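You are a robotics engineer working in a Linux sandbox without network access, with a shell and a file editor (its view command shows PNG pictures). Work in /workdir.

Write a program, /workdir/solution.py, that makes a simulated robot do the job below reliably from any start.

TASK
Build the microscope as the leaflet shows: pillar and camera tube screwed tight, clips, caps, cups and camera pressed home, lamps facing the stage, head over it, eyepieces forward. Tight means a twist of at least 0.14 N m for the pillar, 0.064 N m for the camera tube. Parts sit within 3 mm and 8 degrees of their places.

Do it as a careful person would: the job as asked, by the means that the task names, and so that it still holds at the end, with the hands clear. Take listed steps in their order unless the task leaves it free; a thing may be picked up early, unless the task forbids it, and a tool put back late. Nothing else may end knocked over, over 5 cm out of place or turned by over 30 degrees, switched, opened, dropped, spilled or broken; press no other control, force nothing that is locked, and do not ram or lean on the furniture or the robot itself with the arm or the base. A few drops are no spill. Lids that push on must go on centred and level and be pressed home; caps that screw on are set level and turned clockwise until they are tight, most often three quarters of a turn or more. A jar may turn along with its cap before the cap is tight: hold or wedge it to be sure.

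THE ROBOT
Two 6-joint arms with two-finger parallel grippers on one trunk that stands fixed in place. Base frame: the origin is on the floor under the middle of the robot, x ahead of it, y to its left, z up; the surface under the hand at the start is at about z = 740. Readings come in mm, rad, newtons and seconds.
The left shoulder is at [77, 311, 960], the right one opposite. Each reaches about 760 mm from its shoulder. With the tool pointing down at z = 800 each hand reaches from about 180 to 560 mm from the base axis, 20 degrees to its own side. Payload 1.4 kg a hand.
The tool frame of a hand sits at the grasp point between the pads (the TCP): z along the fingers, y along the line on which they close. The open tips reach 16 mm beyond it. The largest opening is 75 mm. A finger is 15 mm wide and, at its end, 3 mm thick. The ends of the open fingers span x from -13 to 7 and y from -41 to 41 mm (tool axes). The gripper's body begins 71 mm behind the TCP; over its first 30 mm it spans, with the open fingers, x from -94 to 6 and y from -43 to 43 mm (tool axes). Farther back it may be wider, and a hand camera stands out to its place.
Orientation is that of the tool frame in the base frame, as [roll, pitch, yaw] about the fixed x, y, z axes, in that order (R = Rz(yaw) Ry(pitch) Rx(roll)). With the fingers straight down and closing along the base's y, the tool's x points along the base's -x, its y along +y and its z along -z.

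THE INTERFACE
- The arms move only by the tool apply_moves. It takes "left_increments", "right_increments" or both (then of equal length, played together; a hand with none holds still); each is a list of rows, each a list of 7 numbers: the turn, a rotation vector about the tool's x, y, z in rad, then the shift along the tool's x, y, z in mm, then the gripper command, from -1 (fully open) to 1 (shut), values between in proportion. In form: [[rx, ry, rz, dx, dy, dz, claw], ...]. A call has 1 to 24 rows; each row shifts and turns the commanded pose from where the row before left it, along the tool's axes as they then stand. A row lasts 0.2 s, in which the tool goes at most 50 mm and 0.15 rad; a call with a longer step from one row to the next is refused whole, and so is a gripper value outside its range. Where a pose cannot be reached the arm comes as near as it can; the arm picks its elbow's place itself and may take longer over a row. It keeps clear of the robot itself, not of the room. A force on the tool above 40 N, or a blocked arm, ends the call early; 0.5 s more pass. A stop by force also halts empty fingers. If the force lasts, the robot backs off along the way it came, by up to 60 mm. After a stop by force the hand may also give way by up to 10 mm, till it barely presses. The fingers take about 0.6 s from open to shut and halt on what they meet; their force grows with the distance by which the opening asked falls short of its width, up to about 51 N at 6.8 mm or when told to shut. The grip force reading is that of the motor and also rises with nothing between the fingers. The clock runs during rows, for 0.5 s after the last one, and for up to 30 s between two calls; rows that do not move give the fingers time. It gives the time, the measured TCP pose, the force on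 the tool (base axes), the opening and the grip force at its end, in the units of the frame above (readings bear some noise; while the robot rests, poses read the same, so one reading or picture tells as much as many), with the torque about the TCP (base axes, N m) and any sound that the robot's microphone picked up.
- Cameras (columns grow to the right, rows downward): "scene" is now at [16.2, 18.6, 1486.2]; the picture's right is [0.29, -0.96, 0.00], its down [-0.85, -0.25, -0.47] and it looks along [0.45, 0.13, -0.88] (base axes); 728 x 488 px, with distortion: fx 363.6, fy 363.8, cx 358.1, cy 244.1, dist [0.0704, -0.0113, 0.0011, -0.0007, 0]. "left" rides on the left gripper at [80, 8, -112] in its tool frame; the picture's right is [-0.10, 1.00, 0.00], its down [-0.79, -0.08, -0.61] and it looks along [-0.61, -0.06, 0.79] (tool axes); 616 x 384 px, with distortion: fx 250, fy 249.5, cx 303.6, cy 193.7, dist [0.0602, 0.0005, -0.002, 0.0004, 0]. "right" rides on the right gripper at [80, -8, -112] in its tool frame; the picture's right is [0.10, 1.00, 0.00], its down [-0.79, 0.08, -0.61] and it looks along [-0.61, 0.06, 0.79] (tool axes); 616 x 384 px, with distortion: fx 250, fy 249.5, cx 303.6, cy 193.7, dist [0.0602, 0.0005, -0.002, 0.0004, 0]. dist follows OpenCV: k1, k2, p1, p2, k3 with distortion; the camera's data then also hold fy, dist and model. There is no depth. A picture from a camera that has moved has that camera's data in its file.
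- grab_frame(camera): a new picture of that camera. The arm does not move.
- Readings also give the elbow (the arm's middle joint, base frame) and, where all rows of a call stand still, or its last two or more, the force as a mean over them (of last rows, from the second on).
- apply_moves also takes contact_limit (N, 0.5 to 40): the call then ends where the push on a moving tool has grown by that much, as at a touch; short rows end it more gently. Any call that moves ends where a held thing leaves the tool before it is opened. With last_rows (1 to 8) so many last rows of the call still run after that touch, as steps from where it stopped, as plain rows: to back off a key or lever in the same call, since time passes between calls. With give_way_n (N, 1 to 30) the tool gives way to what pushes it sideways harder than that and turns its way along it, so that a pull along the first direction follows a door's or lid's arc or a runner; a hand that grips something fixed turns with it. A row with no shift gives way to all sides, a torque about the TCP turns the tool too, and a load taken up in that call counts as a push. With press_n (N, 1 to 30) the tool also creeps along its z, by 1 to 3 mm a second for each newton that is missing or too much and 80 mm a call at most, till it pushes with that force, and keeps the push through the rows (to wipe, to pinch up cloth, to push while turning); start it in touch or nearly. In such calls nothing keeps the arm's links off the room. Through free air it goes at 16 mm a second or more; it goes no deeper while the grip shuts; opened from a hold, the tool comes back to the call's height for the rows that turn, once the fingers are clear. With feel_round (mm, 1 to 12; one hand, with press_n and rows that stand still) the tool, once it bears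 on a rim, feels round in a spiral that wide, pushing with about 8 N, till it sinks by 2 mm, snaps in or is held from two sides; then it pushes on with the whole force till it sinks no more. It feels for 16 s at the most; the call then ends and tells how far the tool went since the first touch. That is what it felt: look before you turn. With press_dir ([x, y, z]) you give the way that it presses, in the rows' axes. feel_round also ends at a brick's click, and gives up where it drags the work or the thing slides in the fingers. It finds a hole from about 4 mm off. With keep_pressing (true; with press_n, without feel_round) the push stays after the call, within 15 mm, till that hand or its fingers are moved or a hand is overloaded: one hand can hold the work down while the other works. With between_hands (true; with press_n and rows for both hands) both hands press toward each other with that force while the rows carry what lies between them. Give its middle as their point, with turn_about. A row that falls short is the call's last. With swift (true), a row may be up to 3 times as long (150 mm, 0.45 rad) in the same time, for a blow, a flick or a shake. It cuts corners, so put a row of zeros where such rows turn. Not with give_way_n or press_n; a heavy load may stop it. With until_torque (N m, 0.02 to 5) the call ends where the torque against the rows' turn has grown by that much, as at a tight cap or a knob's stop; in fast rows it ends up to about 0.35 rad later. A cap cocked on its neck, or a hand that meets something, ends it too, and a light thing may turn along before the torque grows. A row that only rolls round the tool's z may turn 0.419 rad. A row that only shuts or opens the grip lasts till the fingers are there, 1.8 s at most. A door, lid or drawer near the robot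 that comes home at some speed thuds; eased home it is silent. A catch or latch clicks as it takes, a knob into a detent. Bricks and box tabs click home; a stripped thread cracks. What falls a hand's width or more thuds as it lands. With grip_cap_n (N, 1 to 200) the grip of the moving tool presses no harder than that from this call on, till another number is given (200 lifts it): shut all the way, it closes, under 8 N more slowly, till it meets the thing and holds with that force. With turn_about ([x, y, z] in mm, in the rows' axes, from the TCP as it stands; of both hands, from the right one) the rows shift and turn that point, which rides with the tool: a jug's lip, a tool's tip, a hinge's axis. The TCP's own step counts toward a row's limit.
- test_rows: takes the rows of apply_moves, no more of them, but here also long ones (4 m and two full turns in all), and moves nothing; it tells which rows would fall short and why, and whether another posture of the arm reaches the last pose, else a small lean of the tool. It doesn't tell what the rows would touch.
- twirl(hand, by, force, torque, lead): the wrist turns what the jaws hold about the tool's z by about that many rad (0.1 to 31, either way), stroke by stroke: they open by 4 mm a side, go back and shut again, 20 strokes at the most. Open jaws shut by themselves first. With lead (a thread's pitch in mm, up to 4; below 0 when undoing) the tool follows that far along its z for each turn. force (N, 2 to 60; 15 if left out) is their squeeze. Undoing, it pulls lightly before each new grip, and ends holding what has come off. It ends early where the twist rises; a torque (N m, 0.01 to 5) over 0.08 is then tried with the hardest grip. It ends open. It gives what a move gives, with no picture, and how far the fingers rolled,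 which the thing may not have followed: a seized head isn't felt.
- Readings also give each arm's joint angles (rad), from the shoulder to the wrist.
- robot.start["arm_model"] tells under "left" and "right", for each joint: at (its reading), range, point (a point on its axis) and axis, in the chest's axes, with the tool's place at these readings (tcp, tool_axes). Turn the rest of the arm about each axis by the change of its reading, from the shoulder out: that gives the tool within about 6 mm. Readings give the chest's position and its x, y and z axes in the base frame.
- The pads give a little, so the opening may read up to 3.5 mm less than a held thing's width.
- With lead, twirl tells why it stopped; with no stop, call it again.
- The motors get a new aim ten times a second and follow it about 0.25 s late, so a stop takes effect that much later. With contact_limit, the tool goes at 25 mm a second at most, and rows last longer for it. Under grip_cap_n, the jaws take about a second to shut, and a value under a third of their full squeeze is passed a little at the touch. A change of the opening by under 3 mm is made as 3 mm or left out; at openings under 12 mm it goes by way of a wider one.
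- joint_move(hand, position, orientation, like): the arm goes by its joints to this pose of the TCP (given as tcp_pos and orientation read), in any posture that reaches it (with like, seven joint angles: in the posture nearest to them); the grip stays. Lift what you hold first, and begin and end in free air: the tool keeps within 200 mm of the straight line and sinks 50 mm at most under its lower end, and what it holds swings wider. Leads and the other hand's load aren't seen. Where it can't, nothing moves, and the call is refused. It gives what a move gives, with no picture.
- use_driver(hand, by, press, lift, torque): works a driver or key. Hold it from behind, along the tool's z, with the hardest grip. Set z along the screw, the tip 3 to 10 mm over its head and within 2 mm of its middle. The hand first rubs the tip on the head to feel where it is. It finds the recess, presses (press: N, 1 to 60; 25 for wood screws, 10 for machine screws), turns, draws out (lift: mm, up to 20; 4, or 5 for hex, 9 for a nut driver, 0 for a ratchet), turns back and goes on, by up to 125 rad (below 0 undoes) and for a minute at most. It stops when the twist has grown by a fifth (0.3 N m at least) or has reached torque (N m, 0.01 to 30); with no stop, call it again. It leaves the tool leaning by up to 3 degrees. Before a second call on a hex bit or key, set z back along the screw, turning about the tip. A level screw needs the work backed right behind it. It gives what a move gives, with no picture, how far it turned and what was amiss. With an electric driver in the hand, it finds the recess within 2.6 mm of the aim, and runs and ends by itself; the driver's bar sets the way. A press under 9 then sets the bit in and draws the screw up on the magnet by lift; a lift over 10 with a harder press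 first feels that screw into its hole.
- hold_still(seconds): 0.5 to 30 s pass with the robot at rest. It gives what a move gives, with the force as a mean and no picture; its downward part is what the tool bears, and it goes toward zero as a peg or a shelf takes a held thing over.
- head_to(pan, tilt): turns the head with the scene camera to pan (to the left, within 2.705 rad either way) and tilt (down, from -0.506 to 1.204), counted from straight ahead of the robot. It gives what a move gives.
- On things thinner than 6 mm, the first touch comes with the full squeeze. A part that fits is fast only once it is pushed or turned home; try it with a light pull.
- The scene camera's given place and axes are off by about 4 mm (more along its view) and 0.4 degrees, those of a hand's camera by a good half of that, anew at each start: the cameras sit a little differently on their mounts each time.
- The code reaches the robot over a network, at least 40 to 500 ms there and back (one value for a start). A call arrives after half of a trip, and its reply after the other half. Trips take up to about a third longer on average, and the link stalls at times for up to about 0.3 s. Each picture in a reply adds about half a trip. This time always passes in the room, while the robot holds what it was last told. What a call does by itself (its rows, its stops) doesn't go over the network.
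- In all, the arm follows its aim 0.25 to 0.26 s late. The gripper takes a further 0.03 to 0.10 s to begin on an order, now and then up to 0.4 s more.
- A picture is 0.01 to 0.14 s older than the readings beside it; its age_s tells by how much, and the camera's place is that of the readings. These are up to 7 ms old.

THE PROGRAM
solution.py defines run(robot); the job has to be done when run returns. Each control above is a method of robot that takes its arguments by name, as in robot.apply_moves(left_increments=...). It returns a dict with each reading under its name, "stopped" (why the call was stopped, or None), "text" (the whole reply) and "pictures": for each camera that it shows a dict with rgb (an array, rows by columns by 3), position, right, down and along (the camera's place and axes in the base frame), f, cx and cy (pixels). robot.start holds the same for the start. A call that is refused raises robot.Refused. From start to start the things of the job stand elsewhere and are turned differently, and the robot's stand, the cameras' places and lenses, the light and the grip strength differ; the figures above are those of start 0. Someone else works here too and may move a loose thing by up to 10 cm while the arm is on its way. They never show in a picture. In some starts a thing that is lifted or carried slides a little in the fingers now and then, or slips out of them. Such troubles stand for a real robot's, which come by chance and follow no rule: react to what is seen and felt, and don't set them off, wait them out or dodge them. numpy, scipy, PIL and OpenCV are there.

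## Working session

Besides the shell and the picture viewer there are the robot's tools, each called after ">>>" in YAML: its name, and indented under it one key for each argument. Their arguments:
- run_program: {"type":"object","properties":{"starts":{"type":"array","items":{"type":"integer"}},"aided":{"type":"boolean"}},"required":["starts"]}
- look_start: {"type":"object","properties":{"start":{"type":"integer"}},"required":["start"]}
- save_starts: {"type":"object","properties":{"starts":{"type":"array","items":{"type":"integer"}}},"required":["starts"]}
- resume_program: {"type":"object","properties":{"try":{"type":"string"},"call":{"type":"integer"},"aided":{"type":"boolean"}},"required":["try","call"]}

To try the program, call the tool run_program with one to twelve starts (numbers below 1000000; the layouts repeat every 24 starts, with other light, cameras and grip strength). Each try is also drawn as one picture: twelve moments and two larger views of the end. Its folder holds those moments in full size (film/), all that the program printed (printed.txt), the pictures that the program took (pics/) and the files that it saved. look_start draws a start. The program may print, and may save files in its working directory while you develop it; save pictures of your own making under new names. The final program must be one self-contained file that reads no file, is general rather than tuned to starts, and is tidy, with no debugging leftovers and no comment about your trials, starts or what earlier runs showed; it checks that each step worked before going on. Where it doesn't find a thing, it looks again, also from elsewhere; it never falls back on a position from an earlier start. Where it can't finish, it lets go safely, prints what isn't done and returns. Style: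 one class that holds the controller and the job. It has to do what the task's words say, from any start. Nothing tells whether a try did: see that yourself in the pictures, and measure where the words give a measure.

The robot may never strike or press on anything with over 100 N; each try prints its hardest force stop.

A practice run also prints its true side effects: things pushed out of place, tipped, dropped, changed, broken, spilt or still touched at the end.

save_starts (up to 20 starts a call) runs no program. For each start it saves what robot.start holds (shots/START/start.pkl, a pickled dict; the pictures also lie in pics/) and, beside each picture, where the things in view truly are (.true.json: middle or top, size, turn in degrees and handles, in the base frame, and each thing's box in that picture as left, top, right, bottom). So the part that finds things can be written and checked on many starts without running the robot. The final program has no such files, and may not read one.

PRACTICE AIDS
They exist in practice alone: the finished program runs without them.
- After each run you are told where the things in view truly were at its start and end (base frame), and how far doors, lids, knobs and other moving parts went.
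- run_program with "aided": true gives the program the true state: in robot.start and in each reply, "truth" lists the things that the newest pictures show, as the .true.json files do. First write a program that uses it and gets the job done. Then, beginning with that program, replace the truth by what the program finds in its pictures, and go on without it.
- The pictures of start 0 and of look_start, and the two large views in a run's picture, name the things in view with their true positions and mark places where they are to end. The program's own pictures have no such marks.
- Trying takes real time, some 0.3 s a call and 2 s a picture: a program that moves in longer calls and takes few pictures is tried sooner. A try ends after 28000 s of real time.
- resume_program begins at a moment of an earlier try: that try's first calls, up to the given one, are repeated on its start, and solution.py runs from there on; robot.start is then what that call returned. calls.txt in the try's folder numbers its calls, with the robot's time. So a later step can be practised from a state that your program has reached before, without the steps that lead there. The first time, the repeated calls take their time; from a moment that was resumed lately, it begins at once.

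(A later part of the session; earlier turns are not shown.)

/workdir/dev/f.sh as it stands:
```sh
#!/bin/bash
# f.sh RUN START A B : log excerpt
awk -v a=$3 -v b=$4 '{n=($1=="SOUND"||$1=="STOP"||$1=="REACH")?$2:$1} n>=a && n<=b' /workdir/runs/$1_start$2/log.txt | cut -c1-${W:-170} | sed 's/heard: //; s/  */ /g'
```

```bash
cd /workdir; dev/f.sh 044 149 975 1290 | cut -c1-150
```

```text
975 lowered 2.00 [-0.9 1. 0.3] [0. 1. 3.1]
976 push 3.00 [0.7 0.6 0.2] [-1.5 -0.1 2.3]
977 push 1.00 [0.5 1. 0.5] [-2.2 0.6 -0.9]
980 confirm sleeve 0.86 [-0.1 0. 0.1] tilt 0.03 yaw 0.00 ~[ 0.6 -0.1 -0.1] t0/0 y-65.0 z849.0
980 == DONE sleeve 
980 == SAVED sleeve clock 1976 cpu 154 real 2527
980 plan arm 3.76 ((left 52.39))
984 review scene (0.81)
986 review left (0.29) ~[0.7 1.1 0.5] t0/0 y-157.0 z763.0
993 review left (0.70) ~[0.6 1.1 0.5] t0/0 y-157.0 z763.0
1000 grasp arm [-1.0 1.7 -0.4|-0.1 0.7 -0.4] 42.40 44.40
1002 review left (0.66) ~[-1.2 2.7 -0.1] t1/0 y-156.0 z786.0
1002 held 0.66 42.40
1006 MOVED arm 0.39 0.60 [1.9 1.2 -4.8|0.8 -4.6 -1.1]
1006 review left (0.68 None) ~[ 0.8 0. -0.1] t0/0 y-65.0 z849.0
1006 held 0.68 42.20
1010 watch (0.62 0.52) (None 0.79) [ -2.2 1.8 110. ] ~[1.7 0. 1.4] t4/4 y-99.0 z968.0
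1011 STRAINED (1.00 93.00 -76.00 95.00 0.00 -11.00)
1012 TROUBLE the left arm cannot reach
1019 review scene (None)
1020 MOVED arm 0.44 0.61 [0.0 0.1 -2.5|-1.5 -2.1 -0.0]
1020 review left (0.69) ~[-0.9 -3.3 -0. ] t3/3 y-150.0 z793.0
1020 held 0.69 42.20
1026 down [0.1 0.1 0.0|-0.0 0.0 -0.0]
1030 review left (0.80) ~[-0.6 -3.7 -0.2] t0/0 y-150.0 z763.0
1034 plan arm 1.82 ((left 44.92))
1038 review scene (0.86)
1039 review left (0.76) ~[-0.5 -3.3 0. ] t0/0 y-150.0 z763.0
1048 review left (0.76) ~[-0.5 -3.1 0. ] t0/0 y-150.0 z763.0
1053 grasp arm [0.5 -0.7 1.6|-0.1 -0.2 0.2] 63.80 64.00
1055 review left (0.60) ~[-0.2 -3. 0.8] t0/0 y-150.0 z786.0
1055 held 0.60 63.80
1059 MOVED arm 0.56 0.63 [-0.4 0.2 1.5|-0.0 -1.8 0.3]
1059 review left (0.70 None) ~[ 0.8 0.1 -0. ] t0/0 y-65.0 z849.0
1059 held 0.70 63.80
1063 watch (0.70 0.00) (None 0.76) [ 2.6 -1.2 117.6] ~[-1.2 0.1 3.4] t1/1 y-99.0 z976.0
1068 watch (0.67 0.00) (None 0.73) [-0.1 -1.5 94.1] ~[-0.4 0.9 2.8] t1/2 y-99.0 z955.0
1069 poised [0. 0.] [0.1 -0.3 1.9|0.1 -0.2 0.0]
1071 dipped 88 [-1. -1. 79.5]
1072 push 3 [-1.3 -1.4 68. ] [-3. 0.5 -1.9]
1074 watch (0.67 0.54) (None 0.78) [-0.9 -1.2 66.8] ~[-0.5 0.5 1.9] t2/3 y-99.0 z930.0
1078 lowered 2.00 [-1.2 -1.1 29.2] [0.5 0.2 0.2]
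1079 lowered 2.00 [-2.1 -0.3 1.7] [-0.7 0. 4.3]
1080 lowered 5.00 [-1.2 -0.4 1.7] [-1. -0.1 2.9]
1081 lowered 8.00 [-0.5 -0.2 1.9] [-3.6 1.1 7.6]
1082 push 9.00 [ 0.3 -0.7 1.9] [-2.2 0.6 7.7]
1083 push 4.00 [-0.1 -0.5 1.8] [-6.7 1.1 -0.7]
1087 confirm arm 0.74 [-0.2 -0.3 0.4] tilt 0.47 yaw -0.58 ~[0.8 0.1 0.2] t0/0 y-65.0 z849.0
1087 == DONE arm 
1087 == SAVED arm clock 2170 cpu 163 real 2784
1087 plan cap 3.44 ((left 52.43))
1092 review scene (None)
1093 review left (0.84) ~[ 1.2 -4.4 -0.5] t1/0 y-63.0 z748.0
1095 review left (0.85) ~[ 1.2 -4.4 -0.4] t1/0 y-63.0 z748.0
1106 grasp cap [-0.0 -0.2 -0.8|0.6 0.5 -0.0] 24.60 26.00
1108 review left (0.85) ~[ 1.2 -5.5 -0.4] t4/1 y-63.0 z766.0
1108 held 0.85 24.60
1111 review left (None None) ~[0.8 0.1 0.2] t0/0 y-65.0 z849.0
1111 held None 24.60
1116 watch (None 0.78) (None 0.69) [ 0.2 -1.4 14.7] ~[1.6 0.5 0.6] t0/3 y-22.0 z943.0
1118 poised [0. 0.] [0.3 -0.5 1.5|-0.0 0.3 -0.2]
1120 dipped 7.20 [0.4 0.4 1.5]
1121 push 3 [0.4 1. 1.8] [-0.7 0.8 4.6]
1122 push 7 [-0.8 1.5 1.4] [ 1. -0.3 6.1]
1124 watch (None 0.86) (None 0.53) [-0.2 1.4 1.7] ~[2.3 0.6 0.6] t1/3 y-22.0 z930.0
1127 push 6.00 [-0.1 1.7 2.5] [-1.7 0.7 7.2]
 SOUND 1128 snap snap
1128 push 9.00 [-0.3 1.5 0.9] [-7.8 1.5 8.5]
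1129 push 4 [-0.4 1. 0.8] [-6.7 2.1 0.3]
1132 confirm cap None [0. 0. 0.] tilt 0.00 yaw 0.00 ~[0.8 0.2 0.1] t0/0 y-65.0 z849.0
1135 confirm cap None [0. 0. 0.] tilt 0.00 yaw 0.00 ~[0.8 0.3 0.1] t0/0 y-65.0 z849.0
1138 confirm cap None [0. 0. 0.] tilt 0.00 yaw 0.00 ~[0.8 0.3 0.1] t0/0 y-65.0 z849.0
1138 == DONE cap 
1138 == SAVED cap clock 2262 cpu 166 real 2894
1138 plan head 11.14 ((right 75.16))
1143 review scene (0.79)
1144 review right (0.71) ~[ 2.8 -2.5 -0.8] t0/0 y-112.0 z802.0
1148 review right (0.67) ~[ 2.8 -2.5 -0.8] t0/0 y-112.0 z802.0
1152 grasp head [0.7 0.8 -1.3|0.3 0.1 0.2] 35.70 36.00
1157 MOVED head 0.21 0.44 [-0.7 -0.1 -13.7|-17.1 14.4 1.5]
1157 review right (0.59) ~[ 2.3 -2. -0.6] t24/24 y-131.0 z821.0
1157 held 0.59 35.70
1176 review right (0.26 None) ~[-0.2 -0.1 1.1] t1/1 y-98.0 z862.0
1176 held 0.26 35.70
1180 watch (0.26 0.13) (None 0.69) [ 1.3 -1. 60. ] ~[1.2 3.8 9.1] t0/12 y-100.0 z937.0
1184 MOVED head 0.19 0.48 [0.4 -5.5 -7.9|-11.6 3.8 -1.8] ~[-0.3 -0.2 1.1] t1/1 y-98.0 z862.0
1184 watch (0.48 0.69) (0.42 0.62) [18.1 -2.1 33.1] ~[ 1.5 -0.6 0.1] t12/12 y-100.0 z918.0
1198 poised [0. 0.] [3.0 1.7 25.6|3.5 -5.2 0.2]
1198 TROUBLE something is in the way of the head
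 STOP 1207 stopped (right hand): the held thing left the tool; the commanded pose is now the measured one
1207 TROUBLE in recovery the right arm stopped: stopped (right hand): the held thing left the tool; the commanded pose is now the measured one
1210 SEARCH False (head)
1213 retrace arm 0.07 0.18 [45. 0.]
1215 retrace arm 0.11 0.29 [-63. 0.]
1217 retrace arm 0.38 0.38 [0. 0.]
1219 find head 1.15 0.20 False False
1219 find head 0.95 0.20 False False
1219 find head 0.75 0.20 False False
1219 find head 1.15 0.20 False False
1219 find head 0.95 0.20 False False
1219 find head 0.75 0.20 False False
1219 SEARCHED (head LOST) MB 283
1219 == SAVED search clock 2385 cpu 193 real 3061
1219 SEARCH True (head)
1223 MOVED base 0.38 0.51 [-4.7 -3.3 0.3|-0.4 -0.0 0.2]
1224 retrace arm 0.29 0.29 [0. 0.]
1227 retrace arm 0.14 0.34 [-18. 0.]
1229 retrace arm 0.21 0.40 [-18. 0.]
1231 retrace arm 0.12 0.25 [-72. 0.]
1233 retrace arm 0.00 0.04 [18. 0.]
1237 retrace arm 0.22 0.63 [-18. 0.]
1239 MOVED base 0.20 0.46 [-32.1 -0.4 -1.1|0.3 3.0 0.1]
1240 MOVED base 0.37 0.56 [38.2 -0.1 -0.6|1.2 0.4 0.6]
1240 TROUBLE the base has been moved
1242 SEARCH False (head)
1244 find head 1.15 0.58 False False
1244 find head 0.95 0.58 False False
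1244 find head 0.75 0.58 False False
1247 retrace arm 0.20 0.31 [27. 0.]
1250 retrace arm 0.20 0.21 [-18. 0.]
1250 MOVED small tray 0.19 0.50 [5.9 23.1 11.5|0.2 0.1 0.3]
1253 MOVED base 0.19 0.51 [-8.2 -6.0 1.8|-0.7 -0.7 -1.0]
1254 MOVED small tray 0.03 0.58 [-17.2 -27.5 -1.2|-0.1 -0.5 -0.4]
1254 retrace arm 0.14 0.36 [27. 0.]
1256 retrace arm 0.21 0.40 [-18. 0.]
1258 find head 1.15 0.25 False False
1258 find head 0.95 0.25 False False
1258 find head 0.75 0.25 False False
1258 SEARCHED (head LOST) MB 283
1258 == SAVED search clock 2489 cpu 221 real 3215
1258 SEARCH True (head)
1261 retrace arm 0.17 0.44 [-9. 0.]
1263 retrace arm 0.07 0.23 [-27. 0.]
1263 MOVED small tray 0.31 0.55 [6.6 10.4 -7.0|0.8 1.8 -1.3]
1266 MOVED wide tray 0.21 0.43 [19.3 3.9 -0.1|0.4 0.2 0.8]
1268 MOVED wide tray 0.05 0.33 [-14.3 0.6 6.1|0.4 0.3 -1.5]
1270 retrace arm 0.07 0.65 [-36. 0.]
1272 MOVED wide tray 0.22 0.49 [-4.9 -5.7 -3.5|-0.8 -0.5 0.6]
1277 retrace arm 0.51 0.51 [0. 0.]
```

```bash
cd /workdir; cat src/k_control.py
```

```text
# ---------------------------------------------------------------- the controller and the job

STIFFNESS = np.array([80, 78, 80, 20, 10, 10.0])
SAG = 1 / np.array([80, 78, 80, 10, 10, 10])
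FRICTION = np.array([4.3, 4.3, 4.3, 5.5, 6, 6.5]) * 1e-3
SQUEEZE = {"filter": 12, "plate": 15, "cap": 35, "cup": 28, "eyepiece": 30, "sleeve": 25, "tube": 30}
SCREWS = {"pillar": SimpleNamespace(squeeze=35, press=2, twist=0.21, strokes=1, turns=4, lead=1.5, last=200 * DEG),
          "tube": SimpleNamespace(squeeze=16, press=6, twist=0.15, strokes=2, turns=3, lead=1.0, last=50 * DEG)}
ASKEW = {"clip": 5 * DEG, "lamp": 3.5 * DEG, "arm": 0.9 * DEG, "head": 2.5 * DEG}


def likeliest(misses, catch):
    """Where best to aim for a seat's mouth, counted from where it is seen, when a part has met its rim at these spots."""
    spots = np.mgrid[-4:4.1:0.25, -4:4.1:0.25].reshape(2, -1).T * catch
    likely = (1 + ((spots / catch) ** 2).sum(1) / 6) ** -3
    for miss in misses:
        likely *= 1 - 0.85 * np.exp(-(np.linalg.norm(spots - miss, axis=1) / catch) ** 4)
    return spots[(np.exp(-cdist(spots, spots, "sqeuclidean") / (1 + catch ** 2)) @ likely).argmax()]


class Trouble(Exception):
    """A step has not worked."""


class Builder:
    """Builds the microscope."""

    def __init__(self, robot):
        self.robot, self.belief = robot, Belief()
        self.aim = {hand: tool_pose(robot.start, hand) for hand in SIDE}
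        self.claw = {hand: -1.0 for hand in SIDE}
        self.drift = {hand: 20 for hand in SIDE}
        self.steps, self.snapped, self.missing = leaflet_steps(), False, []
        self.random, self.setbacks = np.random.default_rng(0), (Trouble, robot.Refused, np.linalg.LinAlgError)
        self.take(robot.start)

    # ------------------------------------------------------------ moving the arms

    def take(self, reply):
        self.reply = reply
        for sound in re.findall("snap|click|pop", "".join(re.findall("^heard.*", reply["text"], re.MULTILINE))):
            self.snapped = sound != "pop"
        for hand in SIDE:
            self.belief.take_reading(hand, joint_angles(reply, hand), reply[hand + "_width"])

    def play(self, hand, aims, **options):
        """Commands one posture after another, counted as the joints read."""
        rows, last, aims = [], self.aim[hand], np.clip(aims, JOINT_LOW + 0.01, JOINT_HIGH - 0.01)
        sag = self.heavy(hand) and max(np.linalg.norm(jacobian(hand, aim)[3:] @ self.lead(hand, aim)) for aim in aims)
        if sag > 0.14 and self.heave(hand, forward(hand, aims)):
            return
        for aim in forward(hand, aims):
            step = difference(aim, last)
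            count = int(max(np.linalg.norm(step[:3]) / 48, np.linalg.norm(step[3:]) / 0.14)) + 1
            rows += [nudged(last, step * (i + 1) / count) for i in range(count)]
            last = aim
        for first in range(0, len(rows), 24):
            poses = [self.aim[hand]] + rows[first:first + 24]
            steps = [inverse(a) @ b for a, b in zip(poses, poses[1:])]
            increments = [[*rotvec(step).tolist(), *step[:3, 3].tolist(), self.claw[hand]] for step in steps]
            self.drift[hand] += 1
            self.arrive(hand, poses[-1], self.robot.apply_moves(**{hand + "_increments": increments}, **options))

    def arrive(self, hand, aim, reply):
        """Takes the reply to a move to this commanded pose, and sees that it has not been cut short."""
        self.take(reply)
        self.aim[hand] = aim
        if reply["stopped"] or "commanded pose" in reply["text"] or "out of reach" in reply["text"]:
            self.aim[hand], self.belief.push[hand] = tool_pose(reply, hand), np.zeros(6)
            self.drift[hand] += 20
            if "left the tool" in reply["text"]:
                self.gripped = np.inf
            raise Trouble(f"the {hand} arm stopped: {reply['stopped'] or 'out of reach'}")

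    def command(self, hand, aim):
        """Commands a pose near the last one outright, by the joints. Tells whether the robot has taken it."""
        try:
            reply = self.robot.joint_move(hand=hand, position=aim[:3, 3].tolist(), like=list(self.reply[hand + "_joint angles"]),
                                          orientation=Rotation.from_matrix(aim[:3, :3]).as_euler("xyz").tolist())
        except self.robot.Refused:
            return False
        self.drift[hand] = 0
        self.arrive(hand, aim, reply)
        return True

    def heave(self, hand, aims):
        """Runs through commanded poses by short joint moves, for a load that makes the arm sag too far for rows.
        Tells whether the robot has taken the first of them."""
        first = True
        for i, aim in enumerate(aims, 1):
            step = difference(aim, self.aim[hand])
            if i == len(aims) or max(np.linalg.norm(step[:3]), 250 * np.linalg.norm(step[3:])) > 25:
                if not self.command(hand, aim) and first:
                    return False
                first = False
        return True

    def lead(self, hand, read):
        """By how much the command has to lead an arm's joints for its load."""
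        return (burden(hand, read) - burden(hand, read, *self.belief.load(hand))) * SAG

    def friction(self, hand, read):
        """By how much friction holds an arm's joints back from their command."""
        return FRICTION + 0.08 * np.abs(self.belief.torques(hand, read)) / STIFFNESS

    def follow(self, hand, path, speed=36):
        """Eases the joints through these readings, with the command ahead by what friction will hold back."""
        start, friction = self.belief.read[hand], self.friction(hand, path[-1])
        path = np.vstack([start, path])
        path = np.vstack([start] + [np.linspace(a, b, 2 + int(np.abs(b - a).max() / 0.1))[1:] for a, b in zip(path, path[1:])])
        tools = forward(hand, path)
        steps = np.array([difference(b, a) for a, b in zip(tools, tools[1:])])
        far = np.maximum(np.linalg.norm(steps[:, :3], axis=1), 330 * np.linalg.norm(steps[:, 3:], axis=1)) + 1e-6
        rows = far.sum() / speed
        count = math.ceil(min(rows + 5, 4 + 6 * rows))
        tick = np.arange(count) + 1.0
        pace = np.minimum(1, np.minimum(tick / 3, ((count + 1 - tick) / 5) ** 1.6))
        marks, along = np.cumsum(pace) / pace.sum() * far.sum(), np.append(0, np.cumsum(far))
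        wanted = np.column_stack([np.interp(marks, along, joint) for joint in path.T])
        lead, end_lead = self.lead(hand, start), self.lead(hand, path[-1])
        lag = backward(hand, self.aim[hand]) - start - lead - self.belief.push[hand] / STIFFNESS
        way, aims = np.clip(lag / friction, -1, 1), []
        for i, (before, row) in enumerate(zip(np.vstack([start, wanted]), wanted)):
            coming = wanted[min(i + 2, count - 1)] - before
            way = np.where(np.abs(coming) > 0.0015, np.clip(way + np.sign(coming), -1, 1), way)
            aims.append(row + lead + (end_lead - lead) * marks[i] / marks[-1] + friction * way)
        self.belief.push[hand] = np.zeros(6)
        self.play(hand, np.array(aims))

    def reading(self, hand, tool):
        """What an arm's joints read when its tool truly has this pose."""
        joints = backward(hand, inverse(self.belief.foot(hand)) @ tool)
        return joints - self.belief.bend(hand, joints - self.belief.bend(hand, joints))

    def load(self, hand):
        part = self.belief.held(hand)
        return part and (part.shape, part.pose)

    def heavy(self, hand):
        return self.belief.load(hand)[:1] > (0.3,)

    def room(self, hand, width=None):
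        """The least gap that an arm leaves as it stands, with its fingers as they are or at this opening."""
        belief = self.belief
        return min(Space(belief, hand).clearance(belief.posture(hand), belief.width[hand] if width is None else width, self.load(hand)))

    def route(self, hand, posture):
        belief = self.belief
        return Space(belief, hand).route(belief.posture(hand), posture, belief.width[hand], self.load(hand))

    def anchor(self, hand):
        """Commands the present pose outright now and then, since a long chain of increments drifts."""
        if self.drift[hand] > 12 and self.room(hand) > 8:
            self.command(hand, self.aim[hand])

    def travel(self, hand, posture):
        """Goes to a posture by a way that is free."""
        route = self.route(hand, posture)
        if route is None and self.room(hand) < 20:
            self.back_off(hand, 50)
            route = self.route(hand, posture)
        if route is None:
            raise Trouble(f"the {hand} arm finds no free way")
        self.anchor(hand)
        speed = 18 if self.heavy(hand) else 28 if self.load(hand) else 36
        self.follow(hand, [joints - self.belief.bend(hand, joints) for joints in route], speed)
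        self.anchor(hand)

    def go(self, hand, tool):
        self.travel(hand, Space(self.belief, hand).postures(tool))

    def slide(self, hand, tool, speed=8):
        """Takes the tool to a pose along a straight line."""
        start = self.belief.pose(hand)
        step = difference(tool, start)
        shares = np.linspace(0, 1, 2 + int(np.linalg.norm(step[:3]) / 15))[1:]
        path = np.array([self.reading(hand, nudged(start, share * step)) for share in shares])
        if slack(path).min() < -0.02:
            raise Trouble(f"the {hand} arm cannot reach")
        self.follow(hand, path, speed)

    def withdraw(self, hand, *steps):
        """Shifts the tool by the first of these steps, or of their halves, that leaves most room, as far as the arm reaches."""
        belief, space = self.belief, Space(self.belief, hand)
        tools = np.array([[shifted(belief.pose(hand), share * scale * step) for share in (0.25, 0.5, 1)]
                          for scale in (1, 0.5) for step in steps])
        reads = np.clip(space.postures(tools) - space.bend, JOINT_LOW + 0.02, JOINT_HIGH - 0.02)
        room = np.minimum(*space.clearance(reads + space.bend, belief.width[hand], self.load(hand)))
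        astray = np.linalg.norm((space.tools(reads + space.bend) - tools)[..., :3, 3], axis=-1).max(1)
        merit = np.minimum(room.min(1), 0) + 0.05 * np.minimum(room[:, -1], 10) - 0.4 * np.arange(len(tools)) - 0.5 * astray
        self.follow(hand, reads[merit.argmax()], 12)

    def back_off(self, hand, far):
        back = -self.belief.pose(hand)[:3, 2]
        self.withdraw(hand, far * back, far * unit(Z + back), far * Z)

    def relax(self, hand):
        """Takes back all of an arm's push."""
        read = self.belief.read[hand]
        self.belief.push[hand] = np.zeros(6)
        self.play(hand, np.linspace(backward(hand, self.aim[hand]), read + self.lead(hand, read), 4)[1:])

    def settle(self, hand, tool, point=None, loose=None, tolerance=0.8):
        """Brings a point that rides with the tool to where it is at this pose, less exactly along the loose direction.

        The last millimetres are left to the wrist, and to the joints that friction lets go on the way they went."""
        point, weigh = tool[:3, 3] if point is None else point, np.eye(6) * [1, 1, 1, 55, 55, 55]
        if loose is not None:
            weigh[:3, :3] -= 0.8 * np.outer(loose, loose)
        for _ in range(9 if loose is None else 14):
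            read, friction = self.belief.read[hand], self.friction(hand, self.belief.read[hand])
            steps = both(self.belief.foot(hand)) @ lever(point - tool[:3, 3]) @ jacobian(hand, self.belief.posture(hand))
            moves, miss = weigh @ steps, weigh @ lever(point - tool[:3, 3]) @ difference(tool, self.belief.pose(hand))
            if np.linalg.norm(miss[:3]) < tolerance and np.linalg.norm(miss[3:]) < 1.1 * tolerance:
                break
            aim = backward(hand, self.aim[hand])
            lag = aim - read - self.lead(hand, read)
            if np.linalg.norm(steps[:3] @ (lag - np.clip(lag, -1.3 * friction, 1.3 * friction))) > 12 + 5 * self.heavy(hand):
                self.note("STRAINED", (lag * 1e3).round().tolist())
                self.relax(hand)
                break
            miss *= min(1, 9 / np.linalg.norm(miss[:3]))
            way = np.clip(lag / friction, -1, 1)
            jump = np.linalg.norm(moves, axis=0) * friction * 0.2
            choices = []
            for free in (np.array([*arm, 1, 1, 1], bool) for arm in np.ndindex(2, 2, 2)):
                turn = np.zeros(6)
                turn[free] = np.linalg.lstsq(moves[:, free], miss, rcond=None)[0]
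                risk = (jump * free * np.where(turn * way > 0, 0.7, 1.5))
                choices.append((np.sum((moves @ turn - miss) ** 2) + risk @ risk, turn))
            turn = min(choices, key=lambda choice: choice[0])[1]
            turn *= np.abs(turn) * np.linalg.norm(moves, axis=0) > 0.25
            back = friction * (np.sign(turn) * np.maximum(0.6 - way * np.sign(turn), 0) - 0.8 * way * (turn == 0))
            self.play(hand, aim + np.outer([0.6, 1, 1, 1], back) + np.outer([0.1, 0.45, 0.75, 0.9], turn))
        return lever(point - tool[:3, 3]) @ difference(tool, self.belief.pose(hand))

    def fall(self, hand, point):
        """The step of a point that rides with the tool when the shoulder alone lowers it by a radian."""
        return self.belief.foot(hand)[:3, :3] @ jacobian(hand, self.belief.posture(hand), apply(inverse(self.belief.foot(hand)), point))[:3, 1]

    def dip(self, hand, point, axis, depth):
        """Moves a point that rides with the tool against an axis by the shoulder alone, which makes for a sure path.

        Friction holds the other joints. If the point meets something, it bears on it with a few newtons."""
        read, aim = self.belief.read[hand], backward(hand, self.aim[hand])
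        inside, rest, way = apply(inverse(self.belief.pose(hand)), point), read + self.lead(hand, read), np.sign(depth)
        end = rest[1] + way * self.friction(hand, read)[1] - depth / (self.fall(hand, point) @ axis)
        aims = np.tile((aim + rest) / 2, (4, 1))
        for extra in (0, 0.005, 0.010, 0.016):
            aims[:, 1] = np.linspace(backward(hand, self.aim[hand])[1], end + way * extra, 5)[1:]
            self.play(hand, aims)
            if way * ((point - apply(self.belief.pose(hand), inside)) @ axis - depth) > -0.6:
                break

    def bear(self, hand, path, point, forces, **options):
        """Runs through tool poses while a point that rides with the tool pushes with these forces, one for each."""
        belief = self.belief
        inside, aims, last, way = apply(inverse(belief.pose(hand)), point), [], belief.read[hand], np.zeros(6)
        belief.push[hand] = np.zeros(6)
        for tool, force in zip(path, np.broadcast_to(forces, (len(path), 3))):
            read = self.reading(hand, tool)
            if slack(read) < -0.12:
                raise Trouble(f"the {hand} arm cannot reach")
            push = jacobian(hand, read, apply(forward(hand, read), inside))[:3].T @ force * 1e-3
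            way = np.where(np.abs(read - last) > 0.002, np.sign(read - last), way) * bool(aims)
            way[1] = way[1] or 0.8 * np.clip(push[1] / 0.5, -1, 1)
            give = 1 / STIFFNESS + belief.errors[belief.span(hand, FLEX)]
            aims.append(read + self.lead(hand, read) + push * give + way * self.friction(hand, read))
            last = read
        belief.push[hand] = push
        self.play(hand, np.array(aims), **options)

    def twist(self, hand, pose):
        """The torque in N m that a tool gives about the z axis of a pose."""
        arm = (self.belief.pose(hand)[:3, 3] - pose[:3, 3]) * 1e-3
        return -(self.reply[hand + "_wrist_torque"] + cross(arm, self.reply[hand + "_wrist_force"])) @ pose[:3, 2]

    def open(self, hand, width):
        self.claw[hand] = 1 - 2 * min(width, 75) / 75
        if abs(self.belief.width[hand] - min(width, 75)) > 1.5:
            self.play(hand, np.tile(backward(hand, self.aim[hand]), (3, 1)))

    def prepare(self, hand, width):
        """Brings empty fingers to this opening, once they have room for that."""
        for _ in range(3 * (abs(width - self.belief.width[hand]) > 3)):
            if min(self.room(hand, opening) for opening in np.linspace(width, self.belief.width[hand], 6)) < 3:
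                self.back_off(hand, 35)
        self.open(hand, width)

    def shut(self, hand, force):
        self.claw[hand] = 1.0
        self.play(hand, np.tile(backward(hand, self.aim[hand]), (3, 1)), grip_cap_n=force)
        return self.belief.width[hand]

    def park(self, hand):
        if np.abs(self.belief.read[hand] - PARK).max() > 0.2:
            self.travel(hand, PARK)
```

```bash
cd /workdir/dev; ls ../runs/044_start149 | head -30; ls ../runs/044_start149/seen | sort -n | awk -F. '$1>1140 && $1<1245' | tr '\n' ' '; S=330 C=4 python show.py 044_start149 '1148:head' '1157:head!' '1157:head' '1176:head!' '1176:head' '1180:head' '1184:head!' '1184:head' '1213:arm!' '1215:arm!' '1217:arm!' '1237:arm!'
```

```text
__pycache__
calls.txt
film
film.png
joints.txt
log.txt
pics
printed.txt
prog.py
seen
solution.py
state_1087.pkl
state_1138.pkl
state_1219.pkl
state_1258.pkl
state_128.pkl
state_1308.pkl
state_1349.pkl
state_1406.pkl
state_1460.pkl
state_1501.pkl
state_1543.pkl
state_1589.pkl
state_1643.pkl
state_231.pkl
state_349.pkl
state_639.pkl
state_681.pkl
state_69.pkl
state_752.pkl
1143.pkl 1144.pkl 1148.pkl 1157.pkl 1176.pkl 1179.pkl 1180.pkl 1183.pkl 1184.pkl 1211.pkl 1213.pkl 1215.pkl 1217.pkl 1219.pkl 1220.pkl 1223.pkl 1224.pkl 1227.pkl 1229.pkl 1231.pkl 1233.pkl 1235.pkl 1237.pkl 1239.pkl 1240.pkl 1243.pkl 1244.pkl 
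```

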